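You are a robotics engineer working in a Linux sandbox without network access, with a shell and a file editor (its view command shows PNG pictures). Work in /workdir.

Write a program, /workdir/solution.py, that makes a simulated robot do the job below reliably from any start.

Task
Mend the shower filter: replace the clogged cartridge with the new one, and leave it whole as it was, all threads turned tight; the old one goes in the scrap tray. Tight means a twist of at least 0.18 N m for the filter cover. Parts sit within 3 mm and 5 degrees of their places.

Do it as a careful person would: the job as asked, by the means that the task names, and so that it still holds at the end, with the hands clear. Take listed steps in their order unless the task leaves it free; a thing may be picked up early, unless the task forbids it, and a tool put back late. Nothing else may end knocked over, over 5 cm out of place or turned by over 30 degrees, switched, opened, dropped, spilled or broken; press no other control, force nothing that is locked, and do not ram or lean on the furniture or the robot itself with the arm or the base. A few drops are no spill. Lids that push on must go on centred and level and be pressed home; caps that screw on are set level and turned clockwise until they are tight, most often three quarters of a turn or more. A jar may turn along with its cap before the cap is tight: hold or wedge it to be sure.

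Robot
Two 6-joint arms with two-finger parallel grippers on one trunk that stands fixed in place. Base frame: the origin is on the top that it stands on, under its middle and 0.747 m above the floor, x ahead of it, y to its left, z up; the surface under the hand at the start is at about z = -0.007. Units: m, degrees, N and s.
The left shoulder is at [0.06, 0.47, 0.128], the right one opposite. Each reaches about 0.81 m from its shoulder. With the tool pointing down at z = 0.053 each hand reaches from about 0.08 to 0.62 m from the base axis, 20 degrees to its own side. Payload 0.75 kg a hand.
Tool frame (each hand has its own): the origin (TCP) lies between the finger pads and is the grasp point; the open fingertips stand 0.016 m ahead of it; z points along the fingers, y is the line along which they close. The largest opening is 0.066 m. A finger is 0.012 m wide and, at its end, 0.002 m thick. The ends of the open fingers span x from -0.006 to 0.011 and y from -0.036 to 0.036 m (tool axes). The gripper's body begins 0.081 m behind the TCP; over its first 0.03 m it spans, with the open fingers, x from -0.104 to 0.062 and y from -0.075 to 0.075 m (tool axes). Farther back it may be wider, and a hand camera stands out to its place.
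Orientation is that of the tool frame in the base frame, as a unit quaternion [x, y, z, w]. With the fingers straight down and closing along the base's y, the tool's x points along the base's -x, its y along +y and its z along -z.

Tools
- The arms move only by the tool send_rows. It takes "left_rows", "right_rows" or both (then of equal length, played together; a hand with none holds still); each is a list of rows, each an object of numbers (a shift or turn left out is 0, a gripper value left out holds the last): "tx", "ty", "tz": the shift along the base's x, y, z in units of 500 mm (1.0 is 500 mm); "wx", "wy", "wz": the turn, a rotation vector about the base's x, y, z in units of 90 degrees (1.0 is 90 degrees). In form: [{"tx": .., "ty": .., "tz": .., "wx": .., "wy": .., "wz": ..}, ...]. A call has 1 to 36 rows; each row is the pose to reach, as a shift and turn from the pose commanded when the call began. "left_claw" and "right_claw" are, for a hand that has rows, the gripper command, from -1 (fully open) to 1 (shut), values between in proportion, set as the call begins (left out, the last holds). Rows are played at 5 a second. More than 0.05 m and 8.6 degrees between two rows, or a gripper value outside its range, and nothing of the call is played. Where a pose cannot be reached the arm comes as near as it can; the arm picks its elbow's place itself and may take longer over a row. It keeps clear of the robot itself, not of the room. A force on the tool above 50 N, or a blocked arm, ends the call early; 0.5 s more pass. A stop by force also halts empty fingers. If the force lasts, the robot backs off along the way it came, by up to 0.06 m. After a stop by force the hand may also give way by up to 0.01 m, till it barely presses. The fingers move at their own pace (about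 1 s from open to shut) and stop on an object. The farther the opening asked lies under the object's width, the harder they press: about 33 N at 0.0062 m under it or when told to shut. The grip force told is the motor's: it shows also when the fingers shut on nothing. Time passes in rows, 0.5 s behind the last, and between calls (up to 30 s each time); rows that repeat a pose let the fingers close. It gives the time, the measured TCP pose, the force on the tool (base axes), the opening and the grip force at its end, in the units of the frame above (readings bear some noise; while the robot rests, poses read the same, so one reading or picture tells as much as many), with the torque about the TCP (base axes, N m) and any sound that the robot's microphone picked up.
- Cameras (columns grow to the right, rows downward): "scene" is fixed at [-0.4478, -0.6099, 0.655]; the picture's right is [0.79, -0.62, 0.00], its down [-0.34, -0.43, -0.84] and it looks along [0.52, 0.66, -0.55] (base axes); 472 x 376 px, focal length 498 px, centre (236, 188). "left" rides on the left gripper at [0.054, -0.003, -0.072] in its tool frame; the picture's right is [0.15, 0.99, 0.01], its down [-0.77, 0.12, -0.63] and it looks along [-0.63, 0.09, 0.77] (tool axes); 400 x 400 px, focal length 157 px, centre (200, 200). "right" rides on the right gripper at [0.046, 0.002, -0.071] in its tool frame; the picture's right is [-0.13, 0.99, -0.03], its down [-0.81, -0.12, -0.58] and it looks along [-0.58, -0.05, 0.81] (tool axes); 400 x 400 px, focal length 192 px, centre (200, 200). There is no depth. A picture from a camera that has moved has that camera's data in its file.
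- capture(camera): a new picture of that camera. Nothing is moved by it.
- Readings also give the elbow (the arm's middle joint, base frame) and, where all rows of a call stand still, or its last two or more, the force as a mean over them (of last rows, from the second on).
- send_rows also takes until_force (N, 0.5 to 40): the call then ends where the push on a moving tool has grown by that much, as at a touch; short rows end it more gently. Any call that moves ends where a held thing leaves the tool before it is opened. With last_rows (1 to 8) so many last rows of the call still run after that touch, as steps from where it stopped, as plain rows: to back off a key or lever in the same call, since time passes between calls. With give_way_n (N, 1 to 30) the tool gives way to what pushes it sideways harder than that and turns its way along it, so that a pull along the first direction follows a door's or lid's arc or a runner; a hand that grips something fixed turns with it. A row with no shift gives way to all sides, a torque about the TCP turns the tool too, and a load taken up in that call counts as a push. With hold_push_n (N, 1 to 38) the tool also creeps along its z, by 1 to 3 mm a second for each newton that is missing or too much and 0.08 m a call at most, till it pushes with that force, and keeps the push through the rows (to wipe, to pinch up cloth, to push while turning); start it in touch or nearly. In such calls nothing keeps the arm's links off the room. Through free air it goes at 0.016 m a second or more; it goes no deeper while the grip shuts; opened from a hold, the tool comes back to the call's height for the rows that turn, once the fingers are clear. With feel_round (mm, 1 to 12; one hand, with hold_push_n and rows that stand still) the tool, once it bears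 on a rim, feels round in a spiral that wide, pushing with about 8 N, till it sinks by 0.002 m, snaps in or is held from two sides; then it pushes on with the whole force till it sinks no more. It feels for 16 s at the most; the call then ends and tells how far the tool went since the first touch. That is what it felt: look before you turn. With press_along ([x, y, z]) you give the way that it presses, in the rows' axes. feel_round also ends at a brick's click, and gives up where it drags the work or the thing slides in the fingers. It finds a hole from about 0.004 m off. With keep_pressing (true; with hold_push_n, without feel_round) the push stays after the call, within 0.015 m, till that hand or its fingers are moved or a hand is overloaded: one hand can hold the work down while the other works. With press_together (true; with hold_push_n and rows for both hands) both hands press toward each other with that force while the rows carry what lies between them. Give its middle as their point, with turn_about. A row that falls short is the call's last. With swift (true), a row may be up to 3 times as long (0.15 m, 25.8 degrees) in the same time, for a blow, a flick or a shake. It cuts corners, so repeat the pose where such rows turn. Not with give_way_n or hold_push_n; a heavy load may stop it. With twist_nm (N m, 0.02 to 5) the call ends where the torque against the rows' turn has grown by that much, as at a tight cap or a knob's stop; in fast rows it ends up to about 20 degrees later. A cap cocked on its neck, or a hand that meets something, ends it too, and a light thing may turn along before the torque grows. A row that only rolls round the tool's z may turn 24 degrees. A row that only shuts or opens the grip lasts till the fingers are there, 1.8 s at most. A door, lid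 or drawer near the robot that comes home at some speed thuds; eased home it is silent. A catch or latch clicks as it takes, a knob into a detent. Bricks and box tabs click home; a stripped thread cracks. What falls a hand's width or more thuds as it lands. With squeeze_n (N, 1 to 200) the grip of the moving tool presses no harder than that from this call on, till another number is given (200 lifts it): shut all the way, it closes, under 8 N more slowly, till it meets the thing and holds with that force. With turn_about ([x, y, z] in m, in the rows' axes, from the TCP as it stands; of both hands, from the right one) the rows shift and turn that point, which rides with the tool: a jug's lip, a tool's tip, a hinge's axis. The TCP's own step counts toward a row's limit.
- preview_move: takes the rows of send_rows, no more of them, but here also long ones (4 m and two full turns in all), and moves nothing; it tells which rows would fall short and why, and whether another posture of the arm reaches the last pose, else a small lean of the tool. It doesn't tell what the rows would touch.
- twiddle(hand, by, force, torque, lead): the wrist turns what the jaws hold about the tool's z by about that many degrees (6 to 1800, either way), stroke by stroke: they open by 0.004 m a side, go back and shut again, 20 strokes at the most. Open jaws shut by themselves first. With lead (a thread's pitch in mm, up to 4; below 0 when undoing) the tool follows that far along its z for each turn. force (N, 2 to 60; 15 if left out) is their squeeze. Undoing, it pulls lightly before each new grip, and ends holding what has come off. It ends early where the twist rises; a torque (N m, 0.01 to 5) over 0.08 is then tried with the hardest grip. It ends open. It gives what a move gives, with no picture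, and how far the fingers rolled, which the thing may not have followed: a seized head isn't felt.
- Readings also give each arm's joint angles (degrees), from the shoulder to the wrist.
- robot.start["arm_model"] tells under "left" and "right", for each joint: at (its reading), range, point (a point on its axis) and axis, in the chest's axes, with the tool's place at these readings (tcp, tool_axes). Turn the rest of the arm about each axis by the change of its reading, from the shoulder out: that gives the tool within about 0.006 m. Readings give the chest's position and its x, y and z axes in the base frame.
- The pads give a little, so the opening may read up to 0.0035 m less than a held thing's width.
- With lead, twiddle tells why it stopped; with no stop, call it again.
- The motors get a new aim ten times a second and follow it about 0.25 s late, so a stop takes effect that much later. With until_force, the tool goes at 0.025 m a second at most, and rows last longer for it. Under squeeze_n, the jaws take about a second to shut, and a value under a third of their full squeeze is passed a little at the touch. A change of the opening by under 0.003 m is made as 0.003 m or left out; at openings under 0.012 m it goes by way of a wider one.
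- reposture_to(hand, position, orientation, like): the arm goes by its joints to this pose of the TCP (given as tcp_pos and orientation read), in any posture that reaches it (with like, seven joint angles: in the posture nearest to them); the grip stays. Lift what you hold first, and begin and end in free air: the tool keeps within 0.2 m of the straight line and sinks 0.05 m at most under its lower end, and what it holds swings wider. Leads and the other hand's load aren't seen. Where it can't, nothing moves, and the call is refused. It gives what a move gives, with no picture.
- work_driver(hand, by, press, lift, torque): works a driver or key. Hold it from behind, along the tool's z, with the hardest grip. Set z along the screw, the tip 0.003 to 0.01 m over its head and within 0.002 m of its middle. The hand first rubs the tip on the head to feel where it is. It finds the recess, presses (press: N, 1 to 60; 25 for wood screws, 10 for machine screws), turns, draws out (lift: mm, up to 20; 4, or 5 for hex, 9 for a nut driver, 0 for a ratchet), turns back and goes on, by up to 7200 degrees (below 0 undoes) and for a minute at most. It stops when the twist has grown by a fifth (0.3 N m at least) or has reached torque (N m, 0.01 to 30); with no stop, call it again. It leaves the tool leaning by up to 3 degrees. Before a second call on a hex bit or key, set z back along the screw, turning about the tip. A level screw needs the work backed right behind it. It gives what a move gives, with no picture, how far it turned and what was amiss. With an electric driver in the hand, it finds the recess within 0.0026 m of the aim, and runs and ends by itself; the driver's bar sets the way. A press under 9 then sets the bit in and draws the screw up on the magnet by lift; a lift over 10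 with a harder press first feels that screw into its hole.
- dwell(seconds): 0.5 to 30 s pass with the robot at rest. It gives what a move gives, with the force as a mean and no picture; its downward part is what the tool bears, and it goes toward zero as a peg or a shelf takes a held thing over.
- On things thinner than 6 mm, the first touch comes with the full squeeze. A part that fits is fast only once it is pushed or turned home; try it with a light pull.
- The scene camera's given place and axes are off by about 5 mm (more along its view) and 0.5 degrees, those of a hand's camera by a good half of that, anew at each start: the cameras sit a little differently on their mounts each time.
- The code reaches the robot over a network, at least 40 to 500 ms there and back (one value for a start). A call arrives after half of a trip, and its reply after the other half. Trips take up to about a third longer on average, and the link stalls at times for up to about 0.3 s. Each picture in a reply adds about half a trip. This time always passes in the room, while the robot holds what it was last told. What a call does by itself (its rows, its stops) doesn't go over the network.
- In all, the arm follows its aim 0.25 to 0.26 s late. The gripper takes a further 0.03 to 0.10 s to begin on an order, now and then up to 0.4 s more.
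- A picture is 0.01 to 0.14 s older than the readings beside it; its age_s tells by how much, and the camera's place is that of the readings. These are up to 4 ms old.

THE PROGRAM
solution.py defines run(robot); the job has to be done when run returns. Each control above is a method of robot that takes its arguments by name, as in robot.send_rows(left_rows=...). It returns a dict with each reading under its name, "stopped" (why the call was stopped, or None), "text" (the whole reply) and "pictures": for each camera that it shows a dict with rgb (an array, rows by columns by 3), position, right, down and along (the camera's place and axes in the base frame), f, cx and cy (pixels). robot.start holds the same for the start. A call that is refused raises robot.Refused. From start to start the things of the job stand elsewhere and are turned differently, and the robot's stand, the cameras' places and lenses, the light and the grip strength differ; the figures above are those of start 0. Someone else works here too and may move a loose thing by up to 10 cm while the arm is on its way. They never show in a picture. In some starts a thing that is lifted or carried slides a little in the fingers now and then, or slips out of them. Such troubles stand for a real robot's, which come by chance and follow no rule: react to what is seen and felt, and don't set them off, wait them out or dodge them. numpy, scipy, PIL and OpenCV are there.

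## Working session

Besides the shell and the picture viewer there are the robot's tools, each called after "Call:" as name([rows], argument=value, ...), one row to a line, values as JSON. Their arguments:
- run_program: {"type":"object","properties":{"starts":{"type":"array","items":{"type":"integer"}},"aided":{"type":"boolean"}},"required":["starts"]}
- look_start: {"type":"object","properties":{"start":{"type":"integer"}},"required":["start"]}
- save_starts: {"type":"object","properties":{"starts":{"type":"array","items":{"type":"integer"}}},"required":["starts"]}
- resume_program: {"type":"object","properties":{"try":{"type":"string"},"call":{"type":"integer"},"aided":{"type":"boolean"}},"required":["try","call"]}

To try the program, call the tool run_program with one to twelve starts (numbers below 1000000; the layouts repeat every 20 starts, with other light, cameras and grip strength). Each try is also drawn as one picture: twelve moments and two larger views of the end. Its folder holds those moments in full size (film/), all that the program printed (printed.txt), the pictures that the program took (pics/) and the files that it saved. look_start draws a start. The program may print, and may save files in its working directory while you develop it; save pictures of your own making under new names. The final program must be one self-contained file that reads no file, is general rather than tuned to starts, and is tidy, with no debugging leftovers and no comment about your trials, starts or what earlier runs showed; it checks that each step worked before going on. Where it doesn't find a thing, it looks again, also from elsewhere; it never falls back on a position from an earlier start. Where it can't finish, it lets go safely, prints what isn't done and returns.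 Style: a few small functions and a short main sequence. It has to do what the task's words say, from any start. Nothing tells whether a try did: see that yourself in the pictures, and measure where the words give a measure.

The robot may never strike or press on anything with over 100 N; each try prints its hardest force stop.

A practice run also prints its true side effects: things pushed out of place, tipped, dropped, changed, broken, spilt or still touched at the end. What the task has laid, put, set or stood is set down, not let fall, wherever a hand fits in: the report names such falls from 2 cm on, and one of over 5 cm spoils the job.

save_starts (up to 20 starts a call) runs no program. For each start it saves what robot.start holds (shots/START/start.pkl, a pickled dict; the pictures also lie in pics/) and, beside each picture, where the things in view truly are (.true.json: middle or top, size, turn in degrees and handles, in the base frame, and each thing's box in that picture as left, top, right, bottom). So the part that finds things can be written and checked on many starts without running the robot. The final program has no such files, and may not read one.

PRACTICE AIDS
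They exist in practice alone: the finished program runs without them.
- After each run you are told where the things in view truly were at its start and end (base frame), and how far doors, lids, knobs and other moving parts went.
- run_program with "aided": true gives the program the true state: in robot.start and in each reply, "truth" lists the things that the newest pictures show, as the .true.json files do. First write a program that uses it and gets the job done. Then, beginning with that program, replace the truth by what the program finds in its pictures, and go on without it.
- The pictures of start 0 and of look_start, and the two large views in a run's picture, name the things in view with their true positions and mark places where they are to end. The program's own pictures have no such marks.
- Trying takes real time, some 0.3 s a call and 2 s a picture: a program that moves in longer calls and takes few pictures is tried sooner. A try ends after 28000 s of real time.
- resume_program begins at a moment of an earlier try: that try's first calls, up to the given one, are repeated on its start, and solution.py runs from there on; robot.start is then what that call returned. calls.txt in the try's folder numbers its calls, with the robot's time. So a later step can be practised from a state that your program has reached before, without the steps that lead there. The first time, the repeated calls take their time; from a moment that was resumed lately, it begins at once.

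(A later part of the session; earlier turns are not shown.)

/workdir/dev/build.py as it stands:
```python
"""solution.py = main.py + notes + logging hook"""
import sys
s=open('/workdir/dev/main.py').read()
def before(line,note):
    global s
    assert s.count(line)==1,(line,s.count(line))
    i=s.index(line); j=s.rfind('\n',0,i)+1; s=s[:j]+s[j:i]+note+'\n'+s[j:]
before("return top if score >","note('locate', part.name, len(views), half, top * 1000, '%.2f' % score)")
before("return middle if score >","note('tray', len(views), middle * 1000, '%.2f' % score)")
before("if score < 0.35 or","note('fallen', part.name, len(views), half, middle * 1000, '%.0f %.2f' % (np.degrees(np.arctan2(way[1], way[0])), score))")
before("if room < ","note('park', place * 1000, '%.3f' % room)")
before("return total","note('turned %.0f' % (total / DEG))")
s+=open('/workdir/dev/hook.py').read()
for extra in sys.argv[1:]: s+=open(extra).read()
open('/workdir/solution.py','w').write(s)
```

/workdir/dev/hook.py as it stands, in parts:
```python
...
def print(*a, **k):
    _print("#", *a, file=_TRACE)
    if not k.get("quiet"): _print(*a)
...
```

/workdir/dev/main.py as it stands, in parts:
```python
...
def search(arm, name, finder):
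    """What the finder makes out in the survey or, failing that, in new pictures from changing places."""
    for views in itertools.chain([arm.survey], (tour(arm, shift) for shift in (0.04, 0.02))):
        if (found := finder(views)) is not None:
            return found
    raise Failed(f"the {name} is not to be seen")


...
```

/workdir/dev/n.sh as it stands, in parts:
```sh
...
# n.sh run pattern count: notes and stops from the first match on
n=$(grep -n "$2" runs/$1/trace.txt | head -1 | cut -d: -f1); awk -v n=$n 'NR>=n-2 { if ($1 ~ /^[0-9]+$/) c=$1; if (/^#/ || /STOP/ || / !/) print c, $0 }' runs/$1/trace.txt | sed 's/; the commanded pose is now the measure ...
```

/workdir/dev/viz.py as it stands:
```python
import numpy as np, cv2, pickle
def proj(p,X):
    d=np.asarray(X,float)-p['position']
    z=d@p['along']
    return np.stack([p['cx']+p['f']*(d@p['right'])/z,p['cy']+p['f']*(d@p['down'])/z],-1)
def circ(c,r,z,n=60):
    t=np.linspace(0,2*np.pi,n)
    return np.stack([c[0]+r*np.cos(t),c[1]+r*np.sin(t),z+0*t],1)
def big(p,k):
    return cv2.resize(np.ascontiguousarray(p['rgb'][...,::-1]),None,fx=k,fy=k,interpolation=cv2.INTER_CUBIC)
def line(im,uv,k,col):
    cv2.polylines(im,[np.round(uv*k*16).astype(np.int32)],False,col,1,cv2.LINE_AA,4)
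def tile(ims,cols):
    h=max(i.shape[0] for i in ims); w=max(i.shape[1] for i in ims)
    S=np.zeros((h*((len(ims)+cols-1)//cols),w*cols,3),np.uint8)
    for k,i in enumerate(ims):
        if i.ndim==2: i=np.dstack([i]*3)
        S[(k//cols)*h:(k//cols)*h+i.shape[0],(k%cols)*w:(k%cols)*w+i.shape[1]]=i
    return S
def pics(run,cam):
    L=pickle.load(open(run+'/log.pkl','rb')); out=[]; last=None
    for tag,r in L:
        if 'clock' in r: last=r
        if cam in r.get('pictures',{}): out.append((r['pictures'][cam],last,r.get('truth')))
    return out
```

View /workdir/runs/040_start135/film.png

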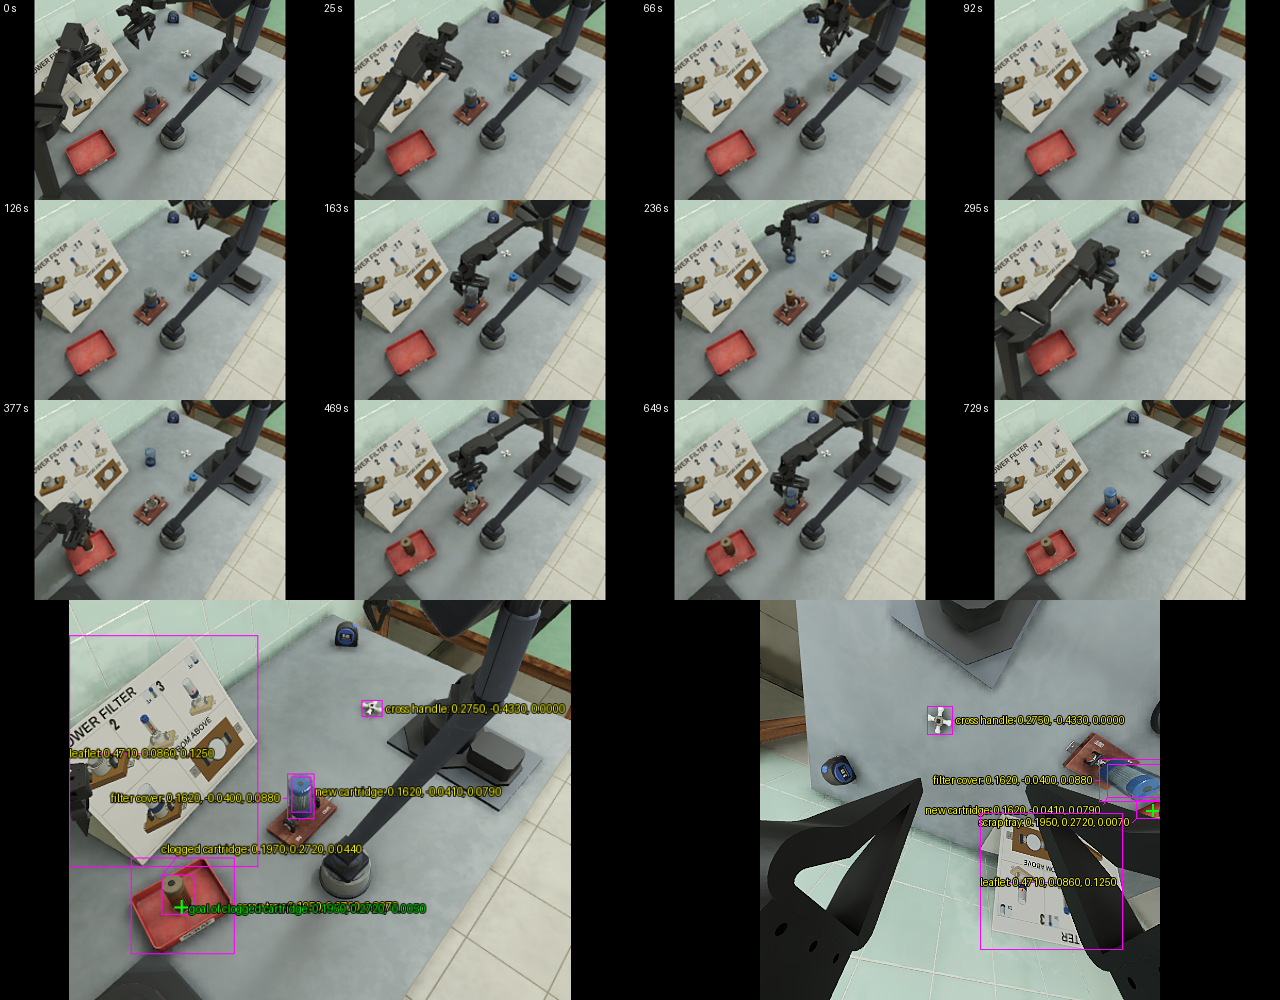

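```bash
cd /workdir && grep -n "screw_on" runs/039_start130/trace.txt | tail -22 | sed 's/ err([^)]*)//; s/attempt\/refit_cover\///' | cut -c1-170
python3 - <<'E'
import glob,re,numpy as np
R=[]
for f in sorted(glob.glob('/workdir/runs/03[4679]*/trace.txt')):
    L=[l for l in open(f) if 'screw_on' in l and 'Mz' in l]
    if not L: continue
    mz=np.array([float(re.search(r'Mz(-?[\d.]+)',l).group(1)) for l in L])
    op=np.array([float(re.search(r' op([\d.]+)',l).group(1)) for l in L])
    turning=np.array(['regrip' not in l for l in L])
    R.append((np.median(mz[turning][:6]),mz[turning].max()))
R=np.array(R); print(len(R),'free-running',R[:,0].min(),R[:,0].max(),'final',R[:,1].min(),R[:,1].max(),'rise',(R[:,1]-R[:,0]).min())
E
```

```text
308:293 532s r screw_on/probe at(120.2,-80.9,109.3 r2) F(0,1,6) Mz0.07 op52.2 cov(114,-77,92 y-46 t0)
309:294 536s r screw_on/probe at(120.0,-80.4,108.8 r73) F(2,-0,9) Mz-0.01 op52.2 cov(114,-77,92 y-117 t0)
310:295 540s r screw_on/probe at(120.3,-80.4,108.0 r140) F(0,-0,6) Mz0.12 op52.2 cov(114,-77,91 y176 t0)
311:296 542s r it_cover/screw_on/regrip/release/probe at(120.3,-80.4,108.1 r140) F(1,-4,-2) Mz0.06 op52.2
312:297 543s r pt/refit_cover/screw_on/regrip/release at(119.2,-79.8,109.0 r140) F(-1,-5,-4) Mz-0.02 op66.1
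313:298 548s r empt/refit_cover/screw_on/regrip/probe at(119.2,-80.0,109.1 r-3) F(1,4,0) Mz0.03 op66.1
314:299 552s r empt/refit_cover/screw_on/regrip/probe at(119.3,-79.3,109.1 r-140) F(0,0,-2) Mz-0.04 op66.1
315:300 554s r tempt/refit_cover/screw_on/regrip/grip at(120.5,-80.2,109.3 r-140) F(-1,-5,1) Mz-0.02 op52.8 cov(114,-77,91 y178 t0)
316:301 558s r screw_on/probe at(120.7,-81.2,108.4 r-69) F(2,2,-2) Mz0.08 op52.8 cov(114,-77,91 y107 t0)
317:302 563s r screw_on/probe at(120.2,-81.5,107.9 r2) F(3,10,2) Mz0.11 op52.8 cov(114,-77,90 y36 t0)
318:303 567s r screw_on/probe at(119.6,-80.6,107.3 r73) F(2,-5,5) Mz0.04 op52.8 cov(114,-77,89 y-36 t0)
319:304 572s r screw_on/probe at(119.8,-80.1,106.9 r140) F(1,-0,8) Mz0.07 op52.8 cov(114,-77,89 y-102 t0)
320:305 573s r it_cover/screw_on/regrip/release/probe at(119.8,-80.2,107.0 r140) F(2,0,-0) Mz0.04 op52.8
321:306 574s r pt/refit_cover/screw_on/regrip/release at(119.5,-80.2,107.0 r140) F(0,2,-1) Mz-0.02 op65.8
322:307 579s r empt/refit_cover/screw_on/regrip/probe at(119.0,-80.4,107.8 r-3) F(0,-4,-1) Mz-0.01 op65.8
323:308 584s r empt/refit_cover/screw_on/regrip/probe at(118.9,-79.7,107.7 r-140) F(-0,1,-1) Mz-0.03 op65.8
324:309 585s r tempt/refit_cover/screw_on/regrip/grip at(120.8,-80.1,107.7 r-140) F(1,1,1) Mz-0.08 op52.2 cov(114,-77,89 y-100 t0)
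326:311 589s r screw_on/probe at(121.1,-80.4,107.4 r-111) F(-1,-6,-0) Mz-0.05 op52.2 cov(114,-77,89 y-129 t0) STOP stopped in row 8 (right hand): the torque grew by the a
327:312 590s r screw_on/probe at(121.1,-80.4,107.4 r-108) F(0,-1,-1) Mz0.05 op52.2 cov(114,-77,89 y-132 t0)
329:314 596s r screw_on/probe at(121.0,-81.1,106.8 r-59) F(-2,-5,0) Mz0.02 op52.2 cov(114,-77,88 y178 t0) STOP stopped in row 15 (right hand): the torque grew by the amou
330:315 597s r screw_on/probe at(120.9,-81.0,106.8 r-59) F(3,2,3) Mz0.72 op52.2
331:316 598s r screw_on/probe at(120.8,-81.0,106.9 r-59) F(1,-0,0) Mz0.04 op52.2
31 free-running -0.01 0.1 final 0.45 0.72 rise 0.42000000000000004
```

Call:
run_program(starts=[20404,31705,4506,77707,908,56009,123410,6611,88812,2313,45014,999915], aided=false)

```text
start 20404: the program ran to its end; ended at 588 s after 332 calls; force stops 0; side effects: none; picture: runs/041_start20404/film.png
truly, at the start (base frame, m): new cartridge middle [0.095, -0.181, 0.043], turned 101.0 degrees; filter cover middle [0.171, -0.039, 0.091], turned 114.0 degrees; clogged cartridge middle [0.171, -0.039, 0.081], turned -59.0 degrees; scrap top [0.076, 0.233, -0.001], turned -57.0 degrees; leaflet middle [0.404, 0.151, 0.137], turned -60.0 degrees; cross handle middle [0.489, -0.237, 0.004], turned 16.0 degrees; scrap tray middle [0.076, 0.233, 0.011], turned -57.0 degrees
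truly, at the end (base frame, m): new cartridge middle [0.171, -0.038, 0.082], turned -26.0 degrees; filter cover middle [0.171, -0.039, 0.089], turned 149.0 degrees; clogged cartridge middle [0.075, 0.232, 0.047], turned -64.0 degrees; scrap top [0.076, 0.233, -0.001], turned -57.0 degrees; leaflet middle [0.404, 0.151, 0.137], turned -60.0 degrees; scrap tray middle [0.076, 0.233, 0.011], turned -57.0 degrees; cross handle middle [0.489, -0.237, 0.004], turned 16.0 degrees
Done: the new cartridge is in, the cover is tight and the old cartridge is in the tray.

start 31705: the program ran to its end; ended at 619 s after 320 calls; force stops 0; side effects: none; picture: runs/041_start31705/film.png
truly, at the start (base frame, m): new cartridge middle [0.293, -0.252, 0.044], turned 79.0 degrees; filter cover middle [0.345, -0.09, 0.095], turned -18.0 degrees; clogged cartridge middle [0.345, -0.09, 0.085], turned -88.0 degrees; scrap top [0.385, 0.21, -0.004], turned -82.0 degrees; scrap tray middle [0.385, 0.21, 0.008], turned -82.0 degrees; leaflet middle [0.618, -0.157, 0.119], turned -99.0 degrees; cross handle middle [0.549, -0.437, 0.0], turned -40.0 degrees
truly, at the end (base frame, m): new cartridge middle [0.345, -0.091, 0.085], turned 29.0 degrees; filter cover middle [0.345, -0.09, 0.095], turned -90.0 degrees; clogged cartridge middle [0.385, 0.208, 0.048], turned -35.0 degrees; scrap tray middle [0.385, 0.21, 0.008], turned -82.0 degrees
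Done: the new cartridge is in, the cover is tight and the old cartridge is in the tray.

start 4506: the program ran to its end; ended at 685 s after 339 calls; force stops 0; side effects: none; picture: runs/041_start4506/film.png
truly, at the start (base frame, m): new cartridge middle [0.301, -0.183, 0.043], turned -56.0 degrees; filter cover middle [0.221, -0.1, 0.091], turned 31.0 degrees; clogged cartridge middle [0.221, -0.1, 0.082], turned -57.0 degrees; scrap top [0.1, 0.188, -0.002], turned -47.0 degrees; leaflet middle [0.402, 0.145, 0.125], turned -58.0 degrees; cross handle middle [0.504, -0.372, 0.003], turned -1.0 degrees; scrap tray middle [0.1, 0.188, 0.011], turned -47.0 degrees
truly, at the end (base frame, m): new cartridge middle [0.221, -0.1, 0.082], turned -159.0 degrees; filter cover middle [0.221, -0.1, 0.09], turned -91.0 degrees; clogged cartridge middle [0.095, 0.182, 0.047], turned -47.0 degrees; scrap top [0.1, 0.188, -0.002], turned -47.0 degrees; leaflet middle [0.402, 0.145, 0.125], turned -58.0 degrees; scrap tray middle [0.1, 0.188, 0.011], turned -47.0 degrees; cross handle middle [0.504, -0.372, 0.003], turned -1.0 degrees
Done: the new cartridge is in, the cover is tight and the old cartridge is in the tray.

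start 77707: the program ran to its end; ended at 583 s after 343 calls; force stops 0; side effects: none; picture: runs/041_start77707/film.png
truly, at the start (base frame, m): new cartridge middle [0.241, -0.241, 0.046], turned -113.0 degrees; filter cover middle [0.204, -0.088, 0.096], turned 85.0 degrees; clogged cartridge middle [0.204, -0.088, 0.086], turned -97.0 degrees; scrap top [0.315, 0.187, 0.0], turned -100.0 degrees; scrap tray middle [0.315, 0.187, 0.012], turned -100.0 degrees; leaflet middle [0.434, -0.195, 0.136], turned -94.0 degrees; cross handle middle [0.271, -0.482, 0.005], turned -8.0 degrees
truly, at the end (base frame, m): new cartridge middle [0.204, -0.088, 0.086], turned 174.0 degrees; filter cover middle [0.204, -0.088, 0.095], turned -21.0 degrees; clogged cartridge middle [0.318, 0.186, 0.05], turned -58.0 degrees; scrap top [0.315, 0.187, 0.0], turned -100.0 degrees; cross handle middle [0.271, -0.482, 0.005], turned -8.0 degrees; leaflet middle [0.434, -0.195, 0.136], turned -94.0 degrees; scrap tray middle [0.315, 0.187, 0.012], turned -100.0 degrees
Done: the new cartridge is in, the cover is tight and the old cartridge is in the tray.

start 908: the program ran to its end; ended at 594 s after 321 calls; force stops 0; side effects: none; picture: runs/041_start908/film.png
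truly, at the start (base frame, m): new cartridge middle [0.124, -0.153, 0.045], turned -7.0 degrees; filter cover middle [0.185, -0.126, 0.093], turned -81.0 degrees; clogged cartridge middle [0.185, -0.126, 0.084], turned -81.0 degrees; scrap top [0.196, 0.178, 0.0], turned -93.0 degrees; leaflet middle [0.5, -0.157, 0.133], turned -84.0 degrees; cross handle middle [0.464, -0.466, 0.005], turned 52.0 degrees
truly, at the end (base frame, m): new cartridge middle [0.185, -0.127, 0.084], turned 180.0 degrees; filter cover middle [0.185, -0.126, 0.093], turned 26.0 degrees; clogged cartridge middle [0.198, 0.176, 0.049], turned -43.0 degrees; scrap top [0.198, 0.173, 0.0], turned -93.0 degrees; scrap tray middle [0.198, 0.173, 0.012], turned -93.0 degrees; cross handle middle [0.464, -0.466, 0.005], turned 52.0 degrees; leaflet middle [0.5, -0.157, 0.133], turned -84.0 degrees
Done: the new cartridge is in, the cover is tight and the old cartridge is in the tray.

start 56009: the program ran to its end; ended at 580 s after 334 calls; force stops 0; side effects: none; picture: runs/041_start56009/film.png
truly, at the start (base frame, m): new cartridge middle [0.158, -0.275, 0.048], turned -62.0 degrees; filter cover middle [0.175, -0.02, 0.099], turned -91.0 degrees; clogged cartridge middle [0.175, -0.02, 0.09], turned -91.0 degrees; scrap top [0.25, 0.261, 0.0], turned -84.0 degrees; leaflet middle [0.415, -0.118, 0.127], turned -93.0 degrees; scrap tray middle [0.25, 0.261, 0.012], turned -84.0 degrees; cross handle middle [0.37, -0.429, 0.004], turned 56.0 degrees
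truly, at the end (base frame, m): new cartridge middle [0.175, -0.02, 0.09], turned -140.0 degrees; filter cover middle [0.175, -0.02, 0.099], turned 179.0 degrees; clogged cartridge middle [0.251, 0.26, 0.052], turned -62.0 degrees; scrap top [0.25, 0.261, 0.0], turned -84.0 degrees; scrap tray middle [0.25, 0.261, 0.012], turned -84.0 degrees; cross handle middle [0.37, -0.429, 0.004], turned 56.0 degrees; leaflet middle [0.415, -0.118, 0.127], turned -93.0 degrees; tape measure middle [0.476, -0.57, 0.026], turned -76.0 degrees
Done: the new cartridge is in, the cover is tight and the old cartridge is in the tray.

start 123410: the program ran to its end; ended at 622 s after 354 calls; force stops 0; side effects: none; picture: runs/041_start123410/film.png
truly, at the start (base frame, m): new cartridge middle [0.144, -0.184, 0.041], turned 28.0 degrees; filter cover middle [0.114, -0.077, 0.089], turned -42.0 degrees; clogged cartridge middle [0.114, -0.077, 0.08], turned -97.0 degrees; scrap top [0.203, 0.218, -0.004], turned -94.0 degrees; leaflet middle [0.333, -0.147, 0.126], turned -99.0 degrees; scrap tray middle [0.203, 0.218, 0.009], turned -94.0 degrees
truly, at the end (base frame, m): new cartridge middle [0.114, -0.077, 0.08], turned -158.0 degrees; filter cover middle [0.114, -0.077, 0.088], turned 143.0 degrees; clogged cartridge middle [0.204, 0.218, 0.045], turned -62.0 degrees; scrap top [0.203, 0.218, -0.004], turned -94.0 degrees; leaflet middle [0.333, -0.147, 0.126], turned -99.0 degrees; scrap tray middle [0.203, 0.218, 0.009], turned -94.0 degrees; cross handle middle [0.219, -0.559, 0.001], turned -60.0 degrees
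Done: the new cartridge is in, the cover is tight and the old cartridge is in the tray.

start 6611: the program ran to its end; ended at 1046 s after 520 calls; force stops 0; side effects: none; picture: runs/041_start6611/film.png
truly, at the start (base frame, m): new cartridge middle [0.159, -0.178, 0.043], turned -171.0 degrees; filter cover middle [0.303, -0.099, 0.09], turned 93.0 degrees; clogged cartridge middle [0.303, -0.099, 0.081], turned -94.0 degrees; scrap top [0.391, 0.162, 0.0], turned -103.0 degrees; scrap tray middle [0.391, 0.162, 0.011], turned -103.0 degrees; leaflet middle [0.619, -0.147, 0.134], turned -99.0 degrees; cross handle middle [0.369, -0.518, 0.005], turned -59.0 degrees
truly, at the end (base frame, m): new cartridge middle [0.159, -0.085, 0.015], turned -100.0 degrees; filter cover middle [0.381, -0.316, 0.04], turned 122.0 degrees; clogged cartridge middle [0.394, 0.161, 0.047], turned -45.0 degrees; scrap top [0.391, 0.162, 0.0], turned -103.0 degrees; cross handle middle [0.369, -0.518, 0.005], turned -59.0 degrees; scrap tray middle [0.391, 0.162, 0.011], turned -103.0 degrees
Trying again: the new cartridge is not in the socket.
Trying again: the new cartridge could not be found and gripped.
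Not done: new cartridge in, cover on and tight (the new cartridge could not be found and gripped).

start 88812: the program ran to its end; ended at 530 s after 308 calls; force stops 0; side effects: none; picture: runs/041_start88812/film.png
truly, at the start (base frame, m): new cartridge middle [0.166, -0.185, 0.042], turned -25.0 degrees; filter cover middle [0.177, -0.056, 0.093], turned -23.0 degrees; clogged cartridge middle [0.177, -0.056, 0.083], turned -87.0 degrees; scrap top [0.236, 0.236, -0.004], turned -90.0 degrees; leaflet middle [0.393, -0.132, 0.114], turned -78.0 degrees; scrap tray middle [0.236, 0.236, 0.008], turned -90.0 degrees; cross handle middle [0.379, -0.459, 0.0], turned -53.0 degrees
truly, at the end (base frame, m): new cartridge middle [0.177, -0.057, 0.083], turned -36.0 degrees; filter cover middle [0.177, -0.056, 0.092], turned -135.0 degrees; clogged cartridge middle [0.231, 0.233, 0.047], turned -57.0 degrees; scrap top [0.237, 0.235, -0.004], turned -90.0 degrees; scrap tray middle [0.237, 0.235, 0.008], turned -90.0 degrees; cross handle middle [0.379, -0.459, 0.0], turned -53.0 degrees; leaflet middle [0.393, -0.132, 0.114], turned -78.0 degrees
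Done: the new cartridge is in, the cover is tight and the old cartridge is in the tray.

start 2313: the program ran to its end; ended at 547 s after 257 calls; force stops 0; side effects: sf spent is still touched; picture: runs/041_start2313/film.png
truly, at the start (base frame, m): new cartridge middle [0.174, -0.028, 0.048], turned -15.0 degrees; filter cover middle [0.108, -0.077, 0.098], turned -84.0 degrees; clogged cartridge middle [0.108, -0.077, 0.089], turned -84.0 degrees; scrap top [0.127, 0.216, 0.001], turned -86.0 degrees; leaflet middle [0.394, -0.118, 0.138], turned -87.0 degrees; scrap tray middle [0.127, 0.216, 0.012], turned -86.0 degrees; cross handle middle [0.338, -0.508, 0.006], turned -19.0 degrees; tape measure middle [0.483, -0.559, 0.031], turned -142.0 degrees
truly, at the end (base frame, m): new cartridge middle [0.174, -0.028, 0.048], turned -15.0 degrees; filter cover middle [0.217, -0.237, 0.044], turned -118.0 degrees; clogged cartridge middle [0.08, 0.014, 0.032], turned 155.0 degrees; scrap top [0.127, 0.216, 0.001], turned -86.0 degrees; cross handle middle [0.338, -0.508, 0.006], turned -19.0 degrees; scrap tray middle [0.127, 0.216, 0.012], turned -86.0 degrees; leaflet middle [0.394, -0.118, 0.138], turned -87.0 degrees; tape measure middle [0.483, -0.559, 0.031], turned -142.0 degrees
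Trying again: the left hand met something or lost what it held.
Trying again: the left hand met something or lost what it held.
Not done: old cartridge into the tray, new cartridge in, cover on and tight (the left hand met something or lost what it held).

start 45014: the program ran to its end; ended at 547 s after 313 calls; force stops 0; side effects: none; picture: runs/041_start45014/film.png
truly, at the start (base frame, m): new cartridge middle [0.323, -0.209, 0.039], turned -47.0 degrees; filter cover middle [0.175, -0.022, 0.084], turned -95.0 degrees; clogged cartridge middle [0.175, -0.022, 0.076], turned -95.0 degrees; scrap top [0.279, 0.247, -0.003], turned -90.0 degrees; leaflet middle [0.507, 0.084, 0.129], turned -94.0 degrees; scrap tray middle [0.279, 0.247, 0.01], turned -90.0 degrees; cross handle middle [0.284, -0.369, 0.002], turned -31.0 degrees
truly, at the end (base frame, m): new cartridge middle [0.175, -0.022, 0.078], turned -136.0 degrees; filter cover middle [0.175, -0.022, 0.084], turned 51.0 degrees; clogged cartridge middle [0.28, 0.245, 0.043], turned -63.0 degrees; cross handle middle [0.284, -0.369, 0.002], turned -31.0 degrees; scrap tray middle [0.279, 0.247, 0.01], turned -90.0 degrees; tape measure middle [0.468, -0.56, 0.024], turned -63.0 degrees
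Done: the new cartridge is in, the cover is tight and the old cartridge is in the tray.

start 999915: the program ran to its end; ended at 579 s after 312 calls; force stops 0; side effects: none; picture: runs/041_start999915/film.png
truly, at the start (base frame, m): new cartridge middle [0.103, -0.263, 0.04], turned 28.0 degrees; filter cover middle [0.162, -0.04, 0.088], turned -87.0 degrees; clogged cartridge middle [0.162, -0.04, 0.079], turned -87.0 degrees; scrap top [0.195, 0.272, -0.005], turned -103.0 degrees; leaflet middle [0.471, 0.086, 0.125], turned -79.0 degrees; cross handle middle [0.275, -0.433, 0.0], turned 16.0 degrees; scrap tray middle [0.195, 0.272, 0.007], turned -103.0 degrees
truly, at the end (base frame, m): new cartridge middle [0.162, -0.04, 0.079], turned -50.0 degrees; filter cover middle [0.162, -0.04, 0.088], turned -69.0 degrees; clogged cartridge middle [0.197, 0.274, 0.044], turned -63.0 degrees; scrap top [0.195, 0.272, -0.005], turned -103.0 degrees; cross handle middle [0.275, -0.433, 0.0], turned 16.0 degrees; scrap tray middle [0.195, 0.272, 0.007], turned -103.0 degrees; leaflet middle [0.471, 0.086, 0.125], turned -79.0 degrees
Done: the new cartridge is in, the cover is tight and the old cartridge is in the tray.
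```

View /workdir/runs/041_start6611/film.png

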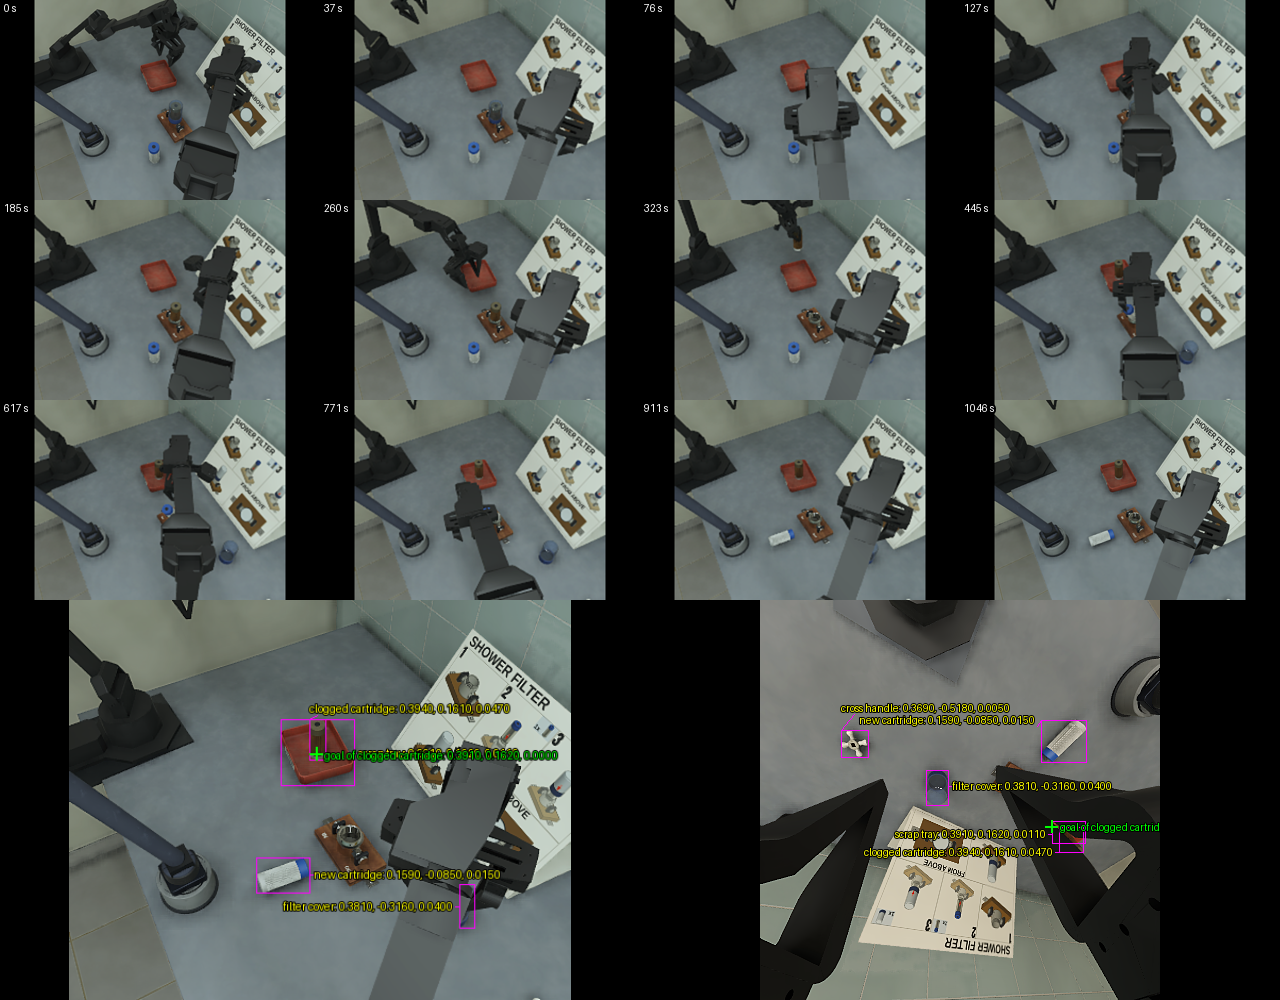

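View /workdir/runs/041_start2313/film.png

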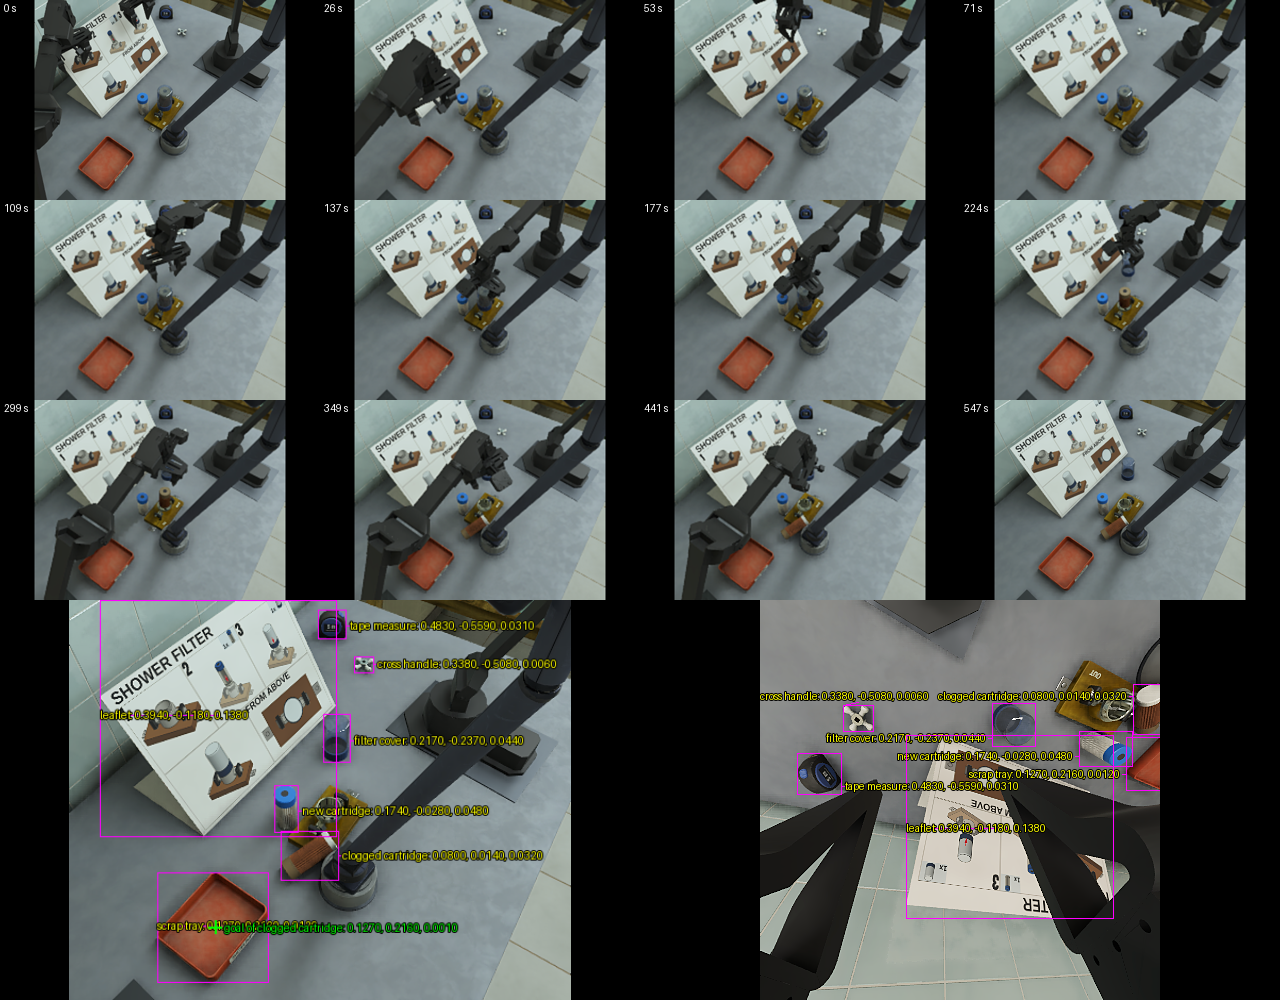

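```bash
cd /workdir && python3 dev/build.py
```

```text
(no output)
```

Call:
run_program(starts=[6611,2313,45014], aided=true)

```text
start 6611: the program ran to its end; ended at 715 s after 338 calls; force stops 0; side effects: none; picture: runs/042_start6611/film.png
truly, at the start (base frame, m): new cartridge middle [0.159, -0.178, 0.043], turned -171.0 degrees; filter cover middle [0.303, -0.099, 0.09], turned 93.0 degrees; clogged cartridge middle [0.303, -0.099, 0.081], turned -94.0 degrees; scrap top [0.391, 0.162, 0.0], turned -103.0 degrees; scrap tray middle [0.391, 0.162, 0.011], turned -103.0 degrees; leaflet middle [0.619, -0.147, 0.134], turned -99.0 degrees; cross handle middle [0.369, -0.518, 0.005], turned -59.0 degrees
truly, at the end (base frame, m): new cartridge middle [0.304, -0.099, 0.081], turned 54.0 degrees; filter cover middle [0.303, -0.099, 0.089], turned -117.0 degrees; clogged cartridge middle [0.393, 0.161, 0.047], turned -45.0 degrees; scrap top [0.391, 0.162, 0.0], turned -103.0 degrees; cross handle middle [0.369, -0.518, 0.005], turned -59.0 degrees; scrap tray middle [0.391, 0.162, 0.011], turned -103.0 degrees
Done: the new cartridge is in, the cover is tight and the old cartridge is in the tray.

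start 2313: the program ran to its end; ended at 687 s after 333 calls; force stops 0; side effects: none; picture: runs/042_start2313/film.png
truly, at the start (base frame, m): new cartridge middle [0.174, -0.028, 0.048], turned -15.0 degrees; filter cover middle [0.108, -0.077, 0.098], turned -84.0 degrees; clogged cartridge middle [0.108, -0.077, 0.089], turned -84.0 degrees; scrap top [0.127, 0.216, 0.001], turned -86.0 degrees; leaflet middle [0.394, -0.118, 0.138], turned -87.0 degrees; scrap tray middle [0.127, 0.216, 0.012], turned -86.0 degrees; cross handle middle [0.338, -0.508, 0.006], turned -19.0 degrees; tape measure middle [0.483, -0.559, 0.031], turned -142.0 degrees
truly, at the end (base frame, m): new cartridge middle [0.107, -0.077, 0.089], turned -116.0 degrees; filter cover middle [0.108, -0.077, 0.098], turned 22.0 degrees; clogged cartridge middle [0.13, 0.205, 0.052], turned -62.0 degrees; scrap top [0.128, 0.214, 0.001], turned -86.0 degrees; cross handle middle [0.338, -0.508, 0.006], turned -19.0 degrees; scrap tray middle [0.128, 0.214, 0.012], turned -86.0 degrees; leaflet middle [0.394, -0.118, 0.138], turned -87.0 degrees; tape measure middle [0.483, -0.559, 0.031], turned -142.0 degrees
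Done: the new cartridge is in, the cover is tight and the old cartridge is in the tray.

start 45014: the program ran to its end; ended at 558 s after 328 calls; force stops 0; side effects: none; picture: runs/042_start45014/film.png
truly, at the start (base frame, m): new cartridge middle [0.323, -0.209, 0.039], turned -47.0 degrees; filter cover middle [0.175, -0.022, 0.084], turned -95.0 degrees; clogged cartridge middle [0.175, -0.022, 0.076], turned -95.0 degrees; scrap top [0.279, 0.247, -0.003], turned -90.0 degrees; leaflet middle [0.507, 0.084, 0.129], turned -94.0 degrees; scrap tray middle [0.279, 0.247, 0.01], turned -90.0 degrees; cross handle middle [0.284, -0.369, 0.002], turned -31.0 degrees
truly, at the end (base frame, m): new cartridge middle [0.175, -0.022, 0.076], turned -121.0 degrees; filter cover middle [0.175, -0.022, 0.084], turned 111.0 degrees; clogged cartridge middle [0.283, 0.245, 0.043], turned -63.0 degrees; cross handle middle [0.284, -0.369, 0.002], turned -31.0 degrees; scrap tray middle [0.279, 0.247, 0.01], turned -90.0 degrees; tape measure middle [0.468, -0.56, 0.024], turned -63.0 degrees
Done: the new cartridge is in, the cover is tight and the old cartridge is in the tray.
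```

```bash
cd /workdir && cp dev/main.py solution.py; for r in 041_start6611 041_start2313; do echo == $r; awk '{k=$4; if (k!=p) {printf "%s[%s@%ss]", (n>1? "x" n " ":" "), substr(k,1,3) ":" $1, int($2); n=0}; n++; p=k} END {print ""}' runs/$r/calls.txt | sed 's/\[sen:[0-9]*@[0-9]*s\] //g' | cut -c420-2600; ls runs/$r/pics | tail -3; ls runs/$r/film | head -30 | tr '\n' ' '; done; cat runs/041_start6611/pics/$(ls runs/041_start6611/pics | grep json | tail -1)
```

```text
== 041_start6611
16@242s] [cap:118@247s] [cap:120@260s] [cap:122@265s] [cap:124@270s] [cap:126@275s] [sen:127@284s]x5 [cap:132@289s] [sen:133@292s]x13 [cap:146@314s] [cap:148@317s] [sen:149@319s]x27 [cap:176@356s] [sen:177@357s]x6 [cap:183@369s] [cap:185@374s] [cap:187@379s] [cap:189@384s] [sen:190@394s]x2 [cap:192@396s] [sen:193@398s]x28 [cap:221@445s] [cap:223@450s] [cap:225@455s] [cap:227@460s] [sen:228@466s]x20 [cap:248@492s] [cap:250@497s] [cap:252@501s] [cap:254@506s] [sen:255@513s]x19 [cap:274@537s] [cap:276@542s] [cap:278@546s] [cap:280@551s] [sen:281@555s]x6 [cap:287@568s] [cap:289@573s] [cap:291@578s] [cap:293@583s] [sen:294@590s]x6 [cap:300@602s] [cap:302@607s] [cap:304@612s] [cap:306@617s] [sen:307@627s]x8 [cap:315@637s] [sen:316@639s]x12 [cap:328@658s] [cap:330@661s] [cap:332@666s] [cap:334@669s] [cap:336@673s] [cap:338@677s] [cap:340@680s] [cap:342@682s] [cap:344@685s] [cap:346@689s] [cap:348@693s] [cap:350@697s] [cap:352@700s] [cap:354@704s] [cap:356@708s] [cap:358@711s] [cap:360@714s] [cap:362@716s] [cap:364@720s] [cap:366@724s] [cap:368@728s] [cap:370@732s] [cap:372@736s] [cap:374@740s] [cap:376@742s] [cap:378@745s] [cap:380@747s] [sen:381@750s]x6 [cap:387@761s] [cap:389@766s] [cap:391@771s] [cap:393@775s] [sen:394@782s]x6 [cap:400@795s] [cap:402@800s] [cap:404@805s] [cap:406@809s] [sen:407@820s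]x4 [cap:411@824s] [sen:412@827s]x12 [cap:424@845s] [cap:426@849s] [cap:428@854s] [cap:430@857s] [cap:432@861s] [cap:434@865s] [cap:436@868s] [cap:438@870s] [cap:440@873s] [cap:442@877s] [cap:444@882s] [cap:446@886s] [cap:448@891s] [sen:449@899s]x6 [cap:455@911s] [cap:457@915s] [cap:459@919s] [cap:461@923s] [cap:463@927s] [cap:465@931s] [cap:467@933s] [cap:469@936s] [cap:471@938s] [cap:473@942s] [cap:475@947s] [cap:477@952s] [cap:479@956s] [sen:480@963s]x6 [cap:486@975s] [cap:488@979s] [cap:490@983s] [cap:492@987s] [cap:494@990s] [cap:496@995s] [cap:498@997s] [cap:500@1000s] [cap:502@1002s] [cap:504@1006s] [cap:506@1011s] [cap:508@1016s] [cap:510@1021s] [sen:511@1027s]
563_right.png
565_right.json
565_right.png
00_0s.png 01_37s.png 02_76s.png 03_127s.png 04_185s.png 05_260s.png 06_323s.png 07_445s.png 08_617s.png 09_771s.png 10_911s.png 11_1046s.png == 041_start2313
6@258s] [cap:128@263s] [cap:130@276s] [cap:132@280s] [cap:134@285s] [cap:136@290s] [sen:137@299s]x2 [cap:139@300s] [sen:140@303s]x14 [rep:154@321s] [sen:155@322s]x6 [cap:161@336s] [cap:163@340s] [cap:165@345s] [cap:167@349s] [sen:168@363s]x2 [cap:170@367s] [cap:172@370s] [cap:174@374s] [cap:176@377s] [cap:178@381s] [cap:180@384s] [cap:182@387s] [cap:184@389s] [cap:186@392s] [cap:188@395s] [cap:190@400s] [cap:192@405s] [cap:194@409s] [sen:195@419s]x2 [rep:197@422s] [sen:198@423s]x6 [cap:204@437s] [cap:206@441s] [cap:208@446s] [cap:210@450s] [sen:211@465s]x2 [cap:213@468s] [cap:215@472s] [cap:217@476s] [cap:219@479s] [cap:221@483s] [cap:223@487s] [cap:225@489s] [cap:227@491s] [cap:229@494s] [cap:231@497s] [cap:233@502s] [cap:235@507s] [cap:237@511s] [sen:238@520s]x12 [rep:250@534s] [rep:252@536s] [sen:253@538s]
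275_left.png
277_left.json
277_left.png
00_0s.png 01_26s.png 02_53s.png 03_71s.png 04_109s.png 05_137s.png 06_177s.png 07_224s.png 08_299s.png 09_349s.png 10_441s.png 11_547s.png {"position": [0.1194, -0.0467, 0.2493], "right": [0.634, 0.7674, 0.095], "down": [0.6309, -0.5845, 0.5102], "along": [0.4472, -0.2636, -0.8547], "f": 167.0, "cx": 200.0, "cy": 200.0, "age_s": 0.028}
```

```bash
cd /workdir && cat > dev/caps.py <<'E'
"""contact sheet of an unaided try's captures by call number"""
import sys,glob,cv2,numpy as np
sys.path.insert(0,'/workdir/dev')
from viz import tile
run='/workdir/runs/'+sys.argv[1]
calls=[int(l.split()[0]) for l in open(run+'/calls.txt') if 'capture' in l]
pics=[p for p in sorted(glob.glob(run+'/pics/*.png')) if '/000_' not in p]
print(len(calls),len(pics))
d=dict(zip(calls,pics)); ims=[]
for c in map(int,sys.argv[4:]):
    im=cv2.resize(cv2.imread(d[c]),None,fx=float(sys.argv[2]),fy=float(sys.argv[2]),interpolation=cv2.INTER_AREA); cv2.putText(im,str(c),(3,14),0,0.5,(0,255,255)); ims.append(im)
cv2.imwrite('/workdir/tmp/s.png',tile(ims,int(sys.argv[3])))
E
python3 dev/caps.py 041_start6611 0.75 4 192 221 223 227 248 250 254 274 276 280 300 315 389 402 411 444
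```

```text
135 135
```

View /workdir/tmp/s.png

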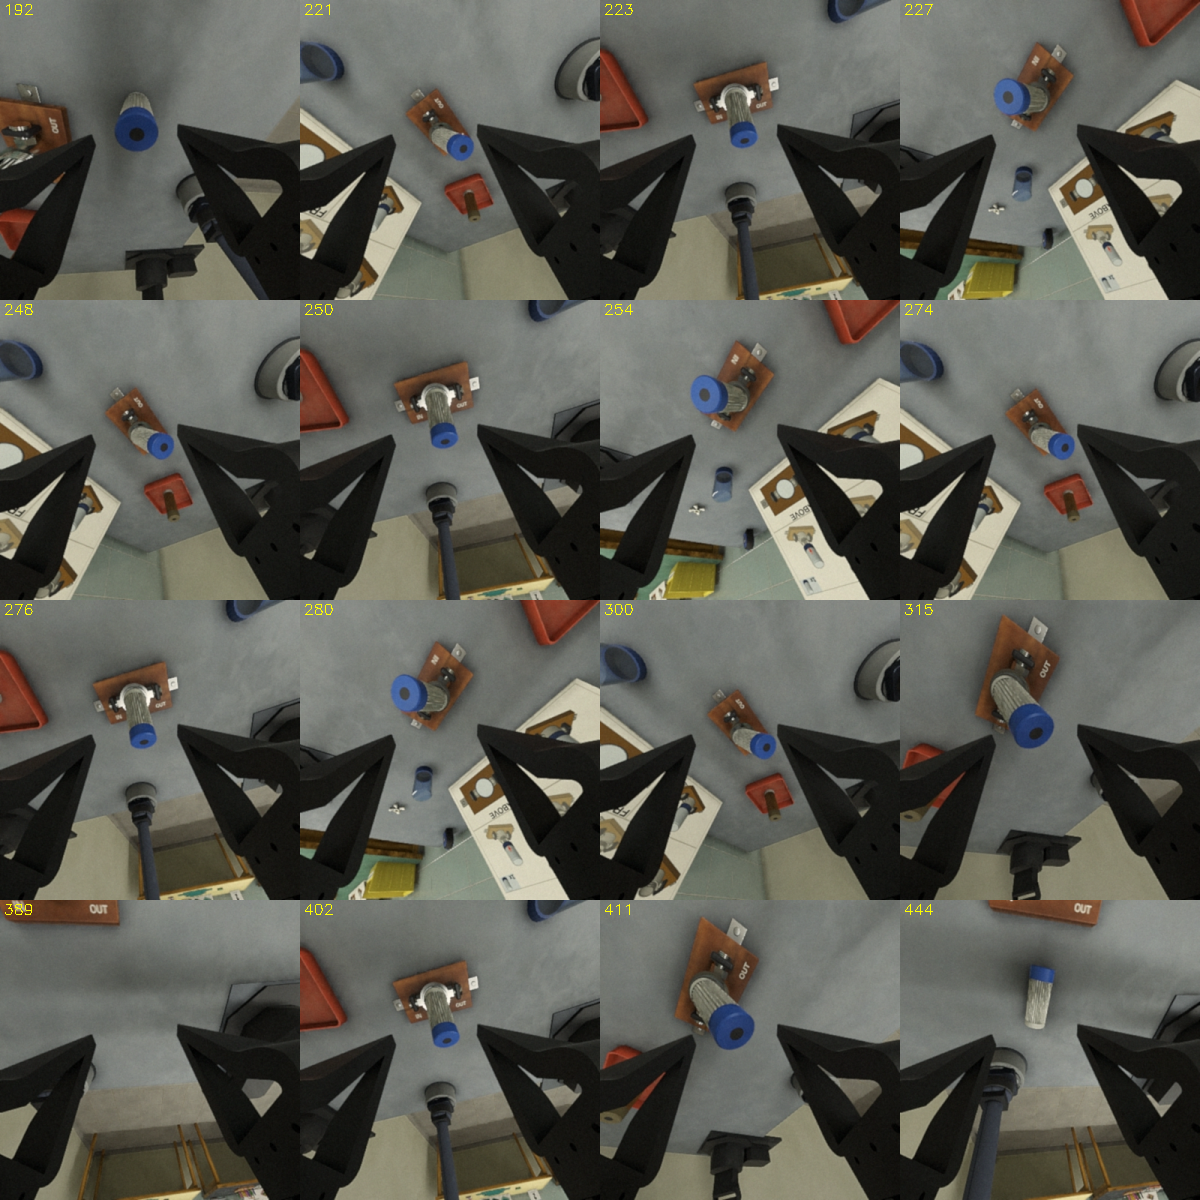

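```bash
cd /workdir && sed -n 193,222p runs/041_start6611/calls.txt | awk '{printf "%s:%s ", $1, $2}'; cat dev/slides.py; cat > dev/peek.py <<'E'
def run(robot):
    s = robot.start
    for side in ("left", "right"):
        print(side, s[side + "_tcp_pos"], s[side + "_orientation"], s[side + "_force"], s[side + "_opening"])
    r = robot.capture(camera="scene")
    r2 = robot.capture(camera="right")
    print({t["name"]: (t["centre"], t["yaw"], t["tilt"]) for t in r["truth"] + r2["truth"] if "cartridge" in t["name"]})
E
cp dev/peek.py solution.py
```

```text
193:398.4 194:400.5 195:405.7 196:408.4 197:413.2 198:414.3 199:415.4 200:418.2 201:419.3 202:420.4 203:421.6 204:422.7 205:423.9 206:425.0 207:426.2 208:427.4 209:428.6 210:429.7 211:430.9 212:432.0 213:433.2 214:434.4 215:435.5 216:436.7 217:437.8 218:439.4 219:441.7 220:445.2 221:445.7 222:450.0 import sys,pickle,types,numpy as np
sys.path.insert(0,'dev')
from core import *
for run in sys.argv[1:]:
    L=pickle.load(open(run+'/log.pkl','rb')); prev={}; pos={}; out=[]
    arms={s:Arm(types.SimpleNamespace(start=L[0][4]),s) for s in ('left','right')}
    for e in L[1:]:
        if e[0]=='send':
            a=arms[e[2]]; a.read(e[4]); a.errors=e[7]
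        for t in (e[8] if e[0]=='look' else e[4].get('truth')) or []:
            n={'filter cover':'cov','new cartridge':'new','clogged cartridge':'old','scrap tray':'tray','leaflet':'leaf'}.get(t['name'])
            if not n or n in ('tray','leaf') and n in pos and np.linalg.norm(np.array(t['centre'])-pos[n])<0.008: continue
            c=np.array(t['centre']); h=None
            for s,a in arms.items():
                p,ax=a.tool
                if ((0.047<a.opening<0.063) if n=='cov' else (0.03<a.opening<0.046)) and np.linalg.norm(c-p)<0.075: h=(np.linalg.norm(c-p)*0+(p-c)[2]*1000,t['tilt'])
            q=prev.get(n)
            if h and q and (abs(h[0]-q[0])>3.5 or abs(h[1]-q[1])>3): out.append('%d %s slid %.0f>%.0f t%d>%d'%(e[1],n,q[0],h[0],q[1],h[1]))
            if h is None and n in pos and np.linalg.norm(c-pos[n])>0.008: out.append('%d %s %s %.0fmm t%d'%(e[1],n,'LOST' if q else 'moved',np.linalg.norm(c-pos[n])*1000,t['tilt']))
            prev[n]=h; pos[n]=c
    print(run[5:],'; '.join(out[:10]))
```

Call:
resume_program(try="041_start6611", call=201, aided=true)

```text
start 6611: the program ran to its end; ended at 421 s after 2 calls; force stops 0; side effects: sf cartridge is still touched; picture: runs/043_start6611/film.png
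truly, at the start (base frame, m): new cartridge middle [0.159, -0.178, 0.043], turned -171.0 degrees; filter cover middle [0.303, -0.099, 0.09], turned 93.0 degrees; clogged cartridge middle [0.303, -0.099, 0.081], turned -94.0 degrees; scrap top [0.391, 0.162, 0.0], turned -103.0 degrees; scrap tray middle [0.391, 0.162, 0.011], turned -103.0 degrees; leaflet middle [0.619, -0.147, 0.134], turned -99.0 degrees; cross handle middle [0.369, -0.518, 0.005], turned -59.0 degrees
truly, at the end (base frame, m): new cartridge middle [0.306, -0.099, 0.106], turned 48.0 degrees; filter cover middle [0.381, -0.316, 0.04], turned 122.0 degrees; clogged cartridge middle [0.394, 0.161, 0.047], turned -45.0 degrees; scrap top [0.391, 0.162, 0.0], turned -103.0 degrees; scrap tray middle [0.391, 0.162, 0.011], turned -103.0 degrees; leaflet middle [0.619, -0.147, 0.134], turned -99.0 degrees; cross handle middle [0.369, -0.518, 0.005], turned -59.0 degrees
left [0.2362, 0.3636, 0.3321] [0.257, 0.966, -0.013, 0.013] [-3.3, 2.6, -5.3] 0.066
right [0.3021, -0.0992, 0.153] [0.294, 0.955, 0.012, -0.02] [-5.3, -9.3, -4.2] 0.0363
{'new cartridge': ([0.306, -0.099, 0.106], 48.0, 3), 'clogged cartridge': ([0.394, 0.161, 0.047], -45.0, 0)}
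```

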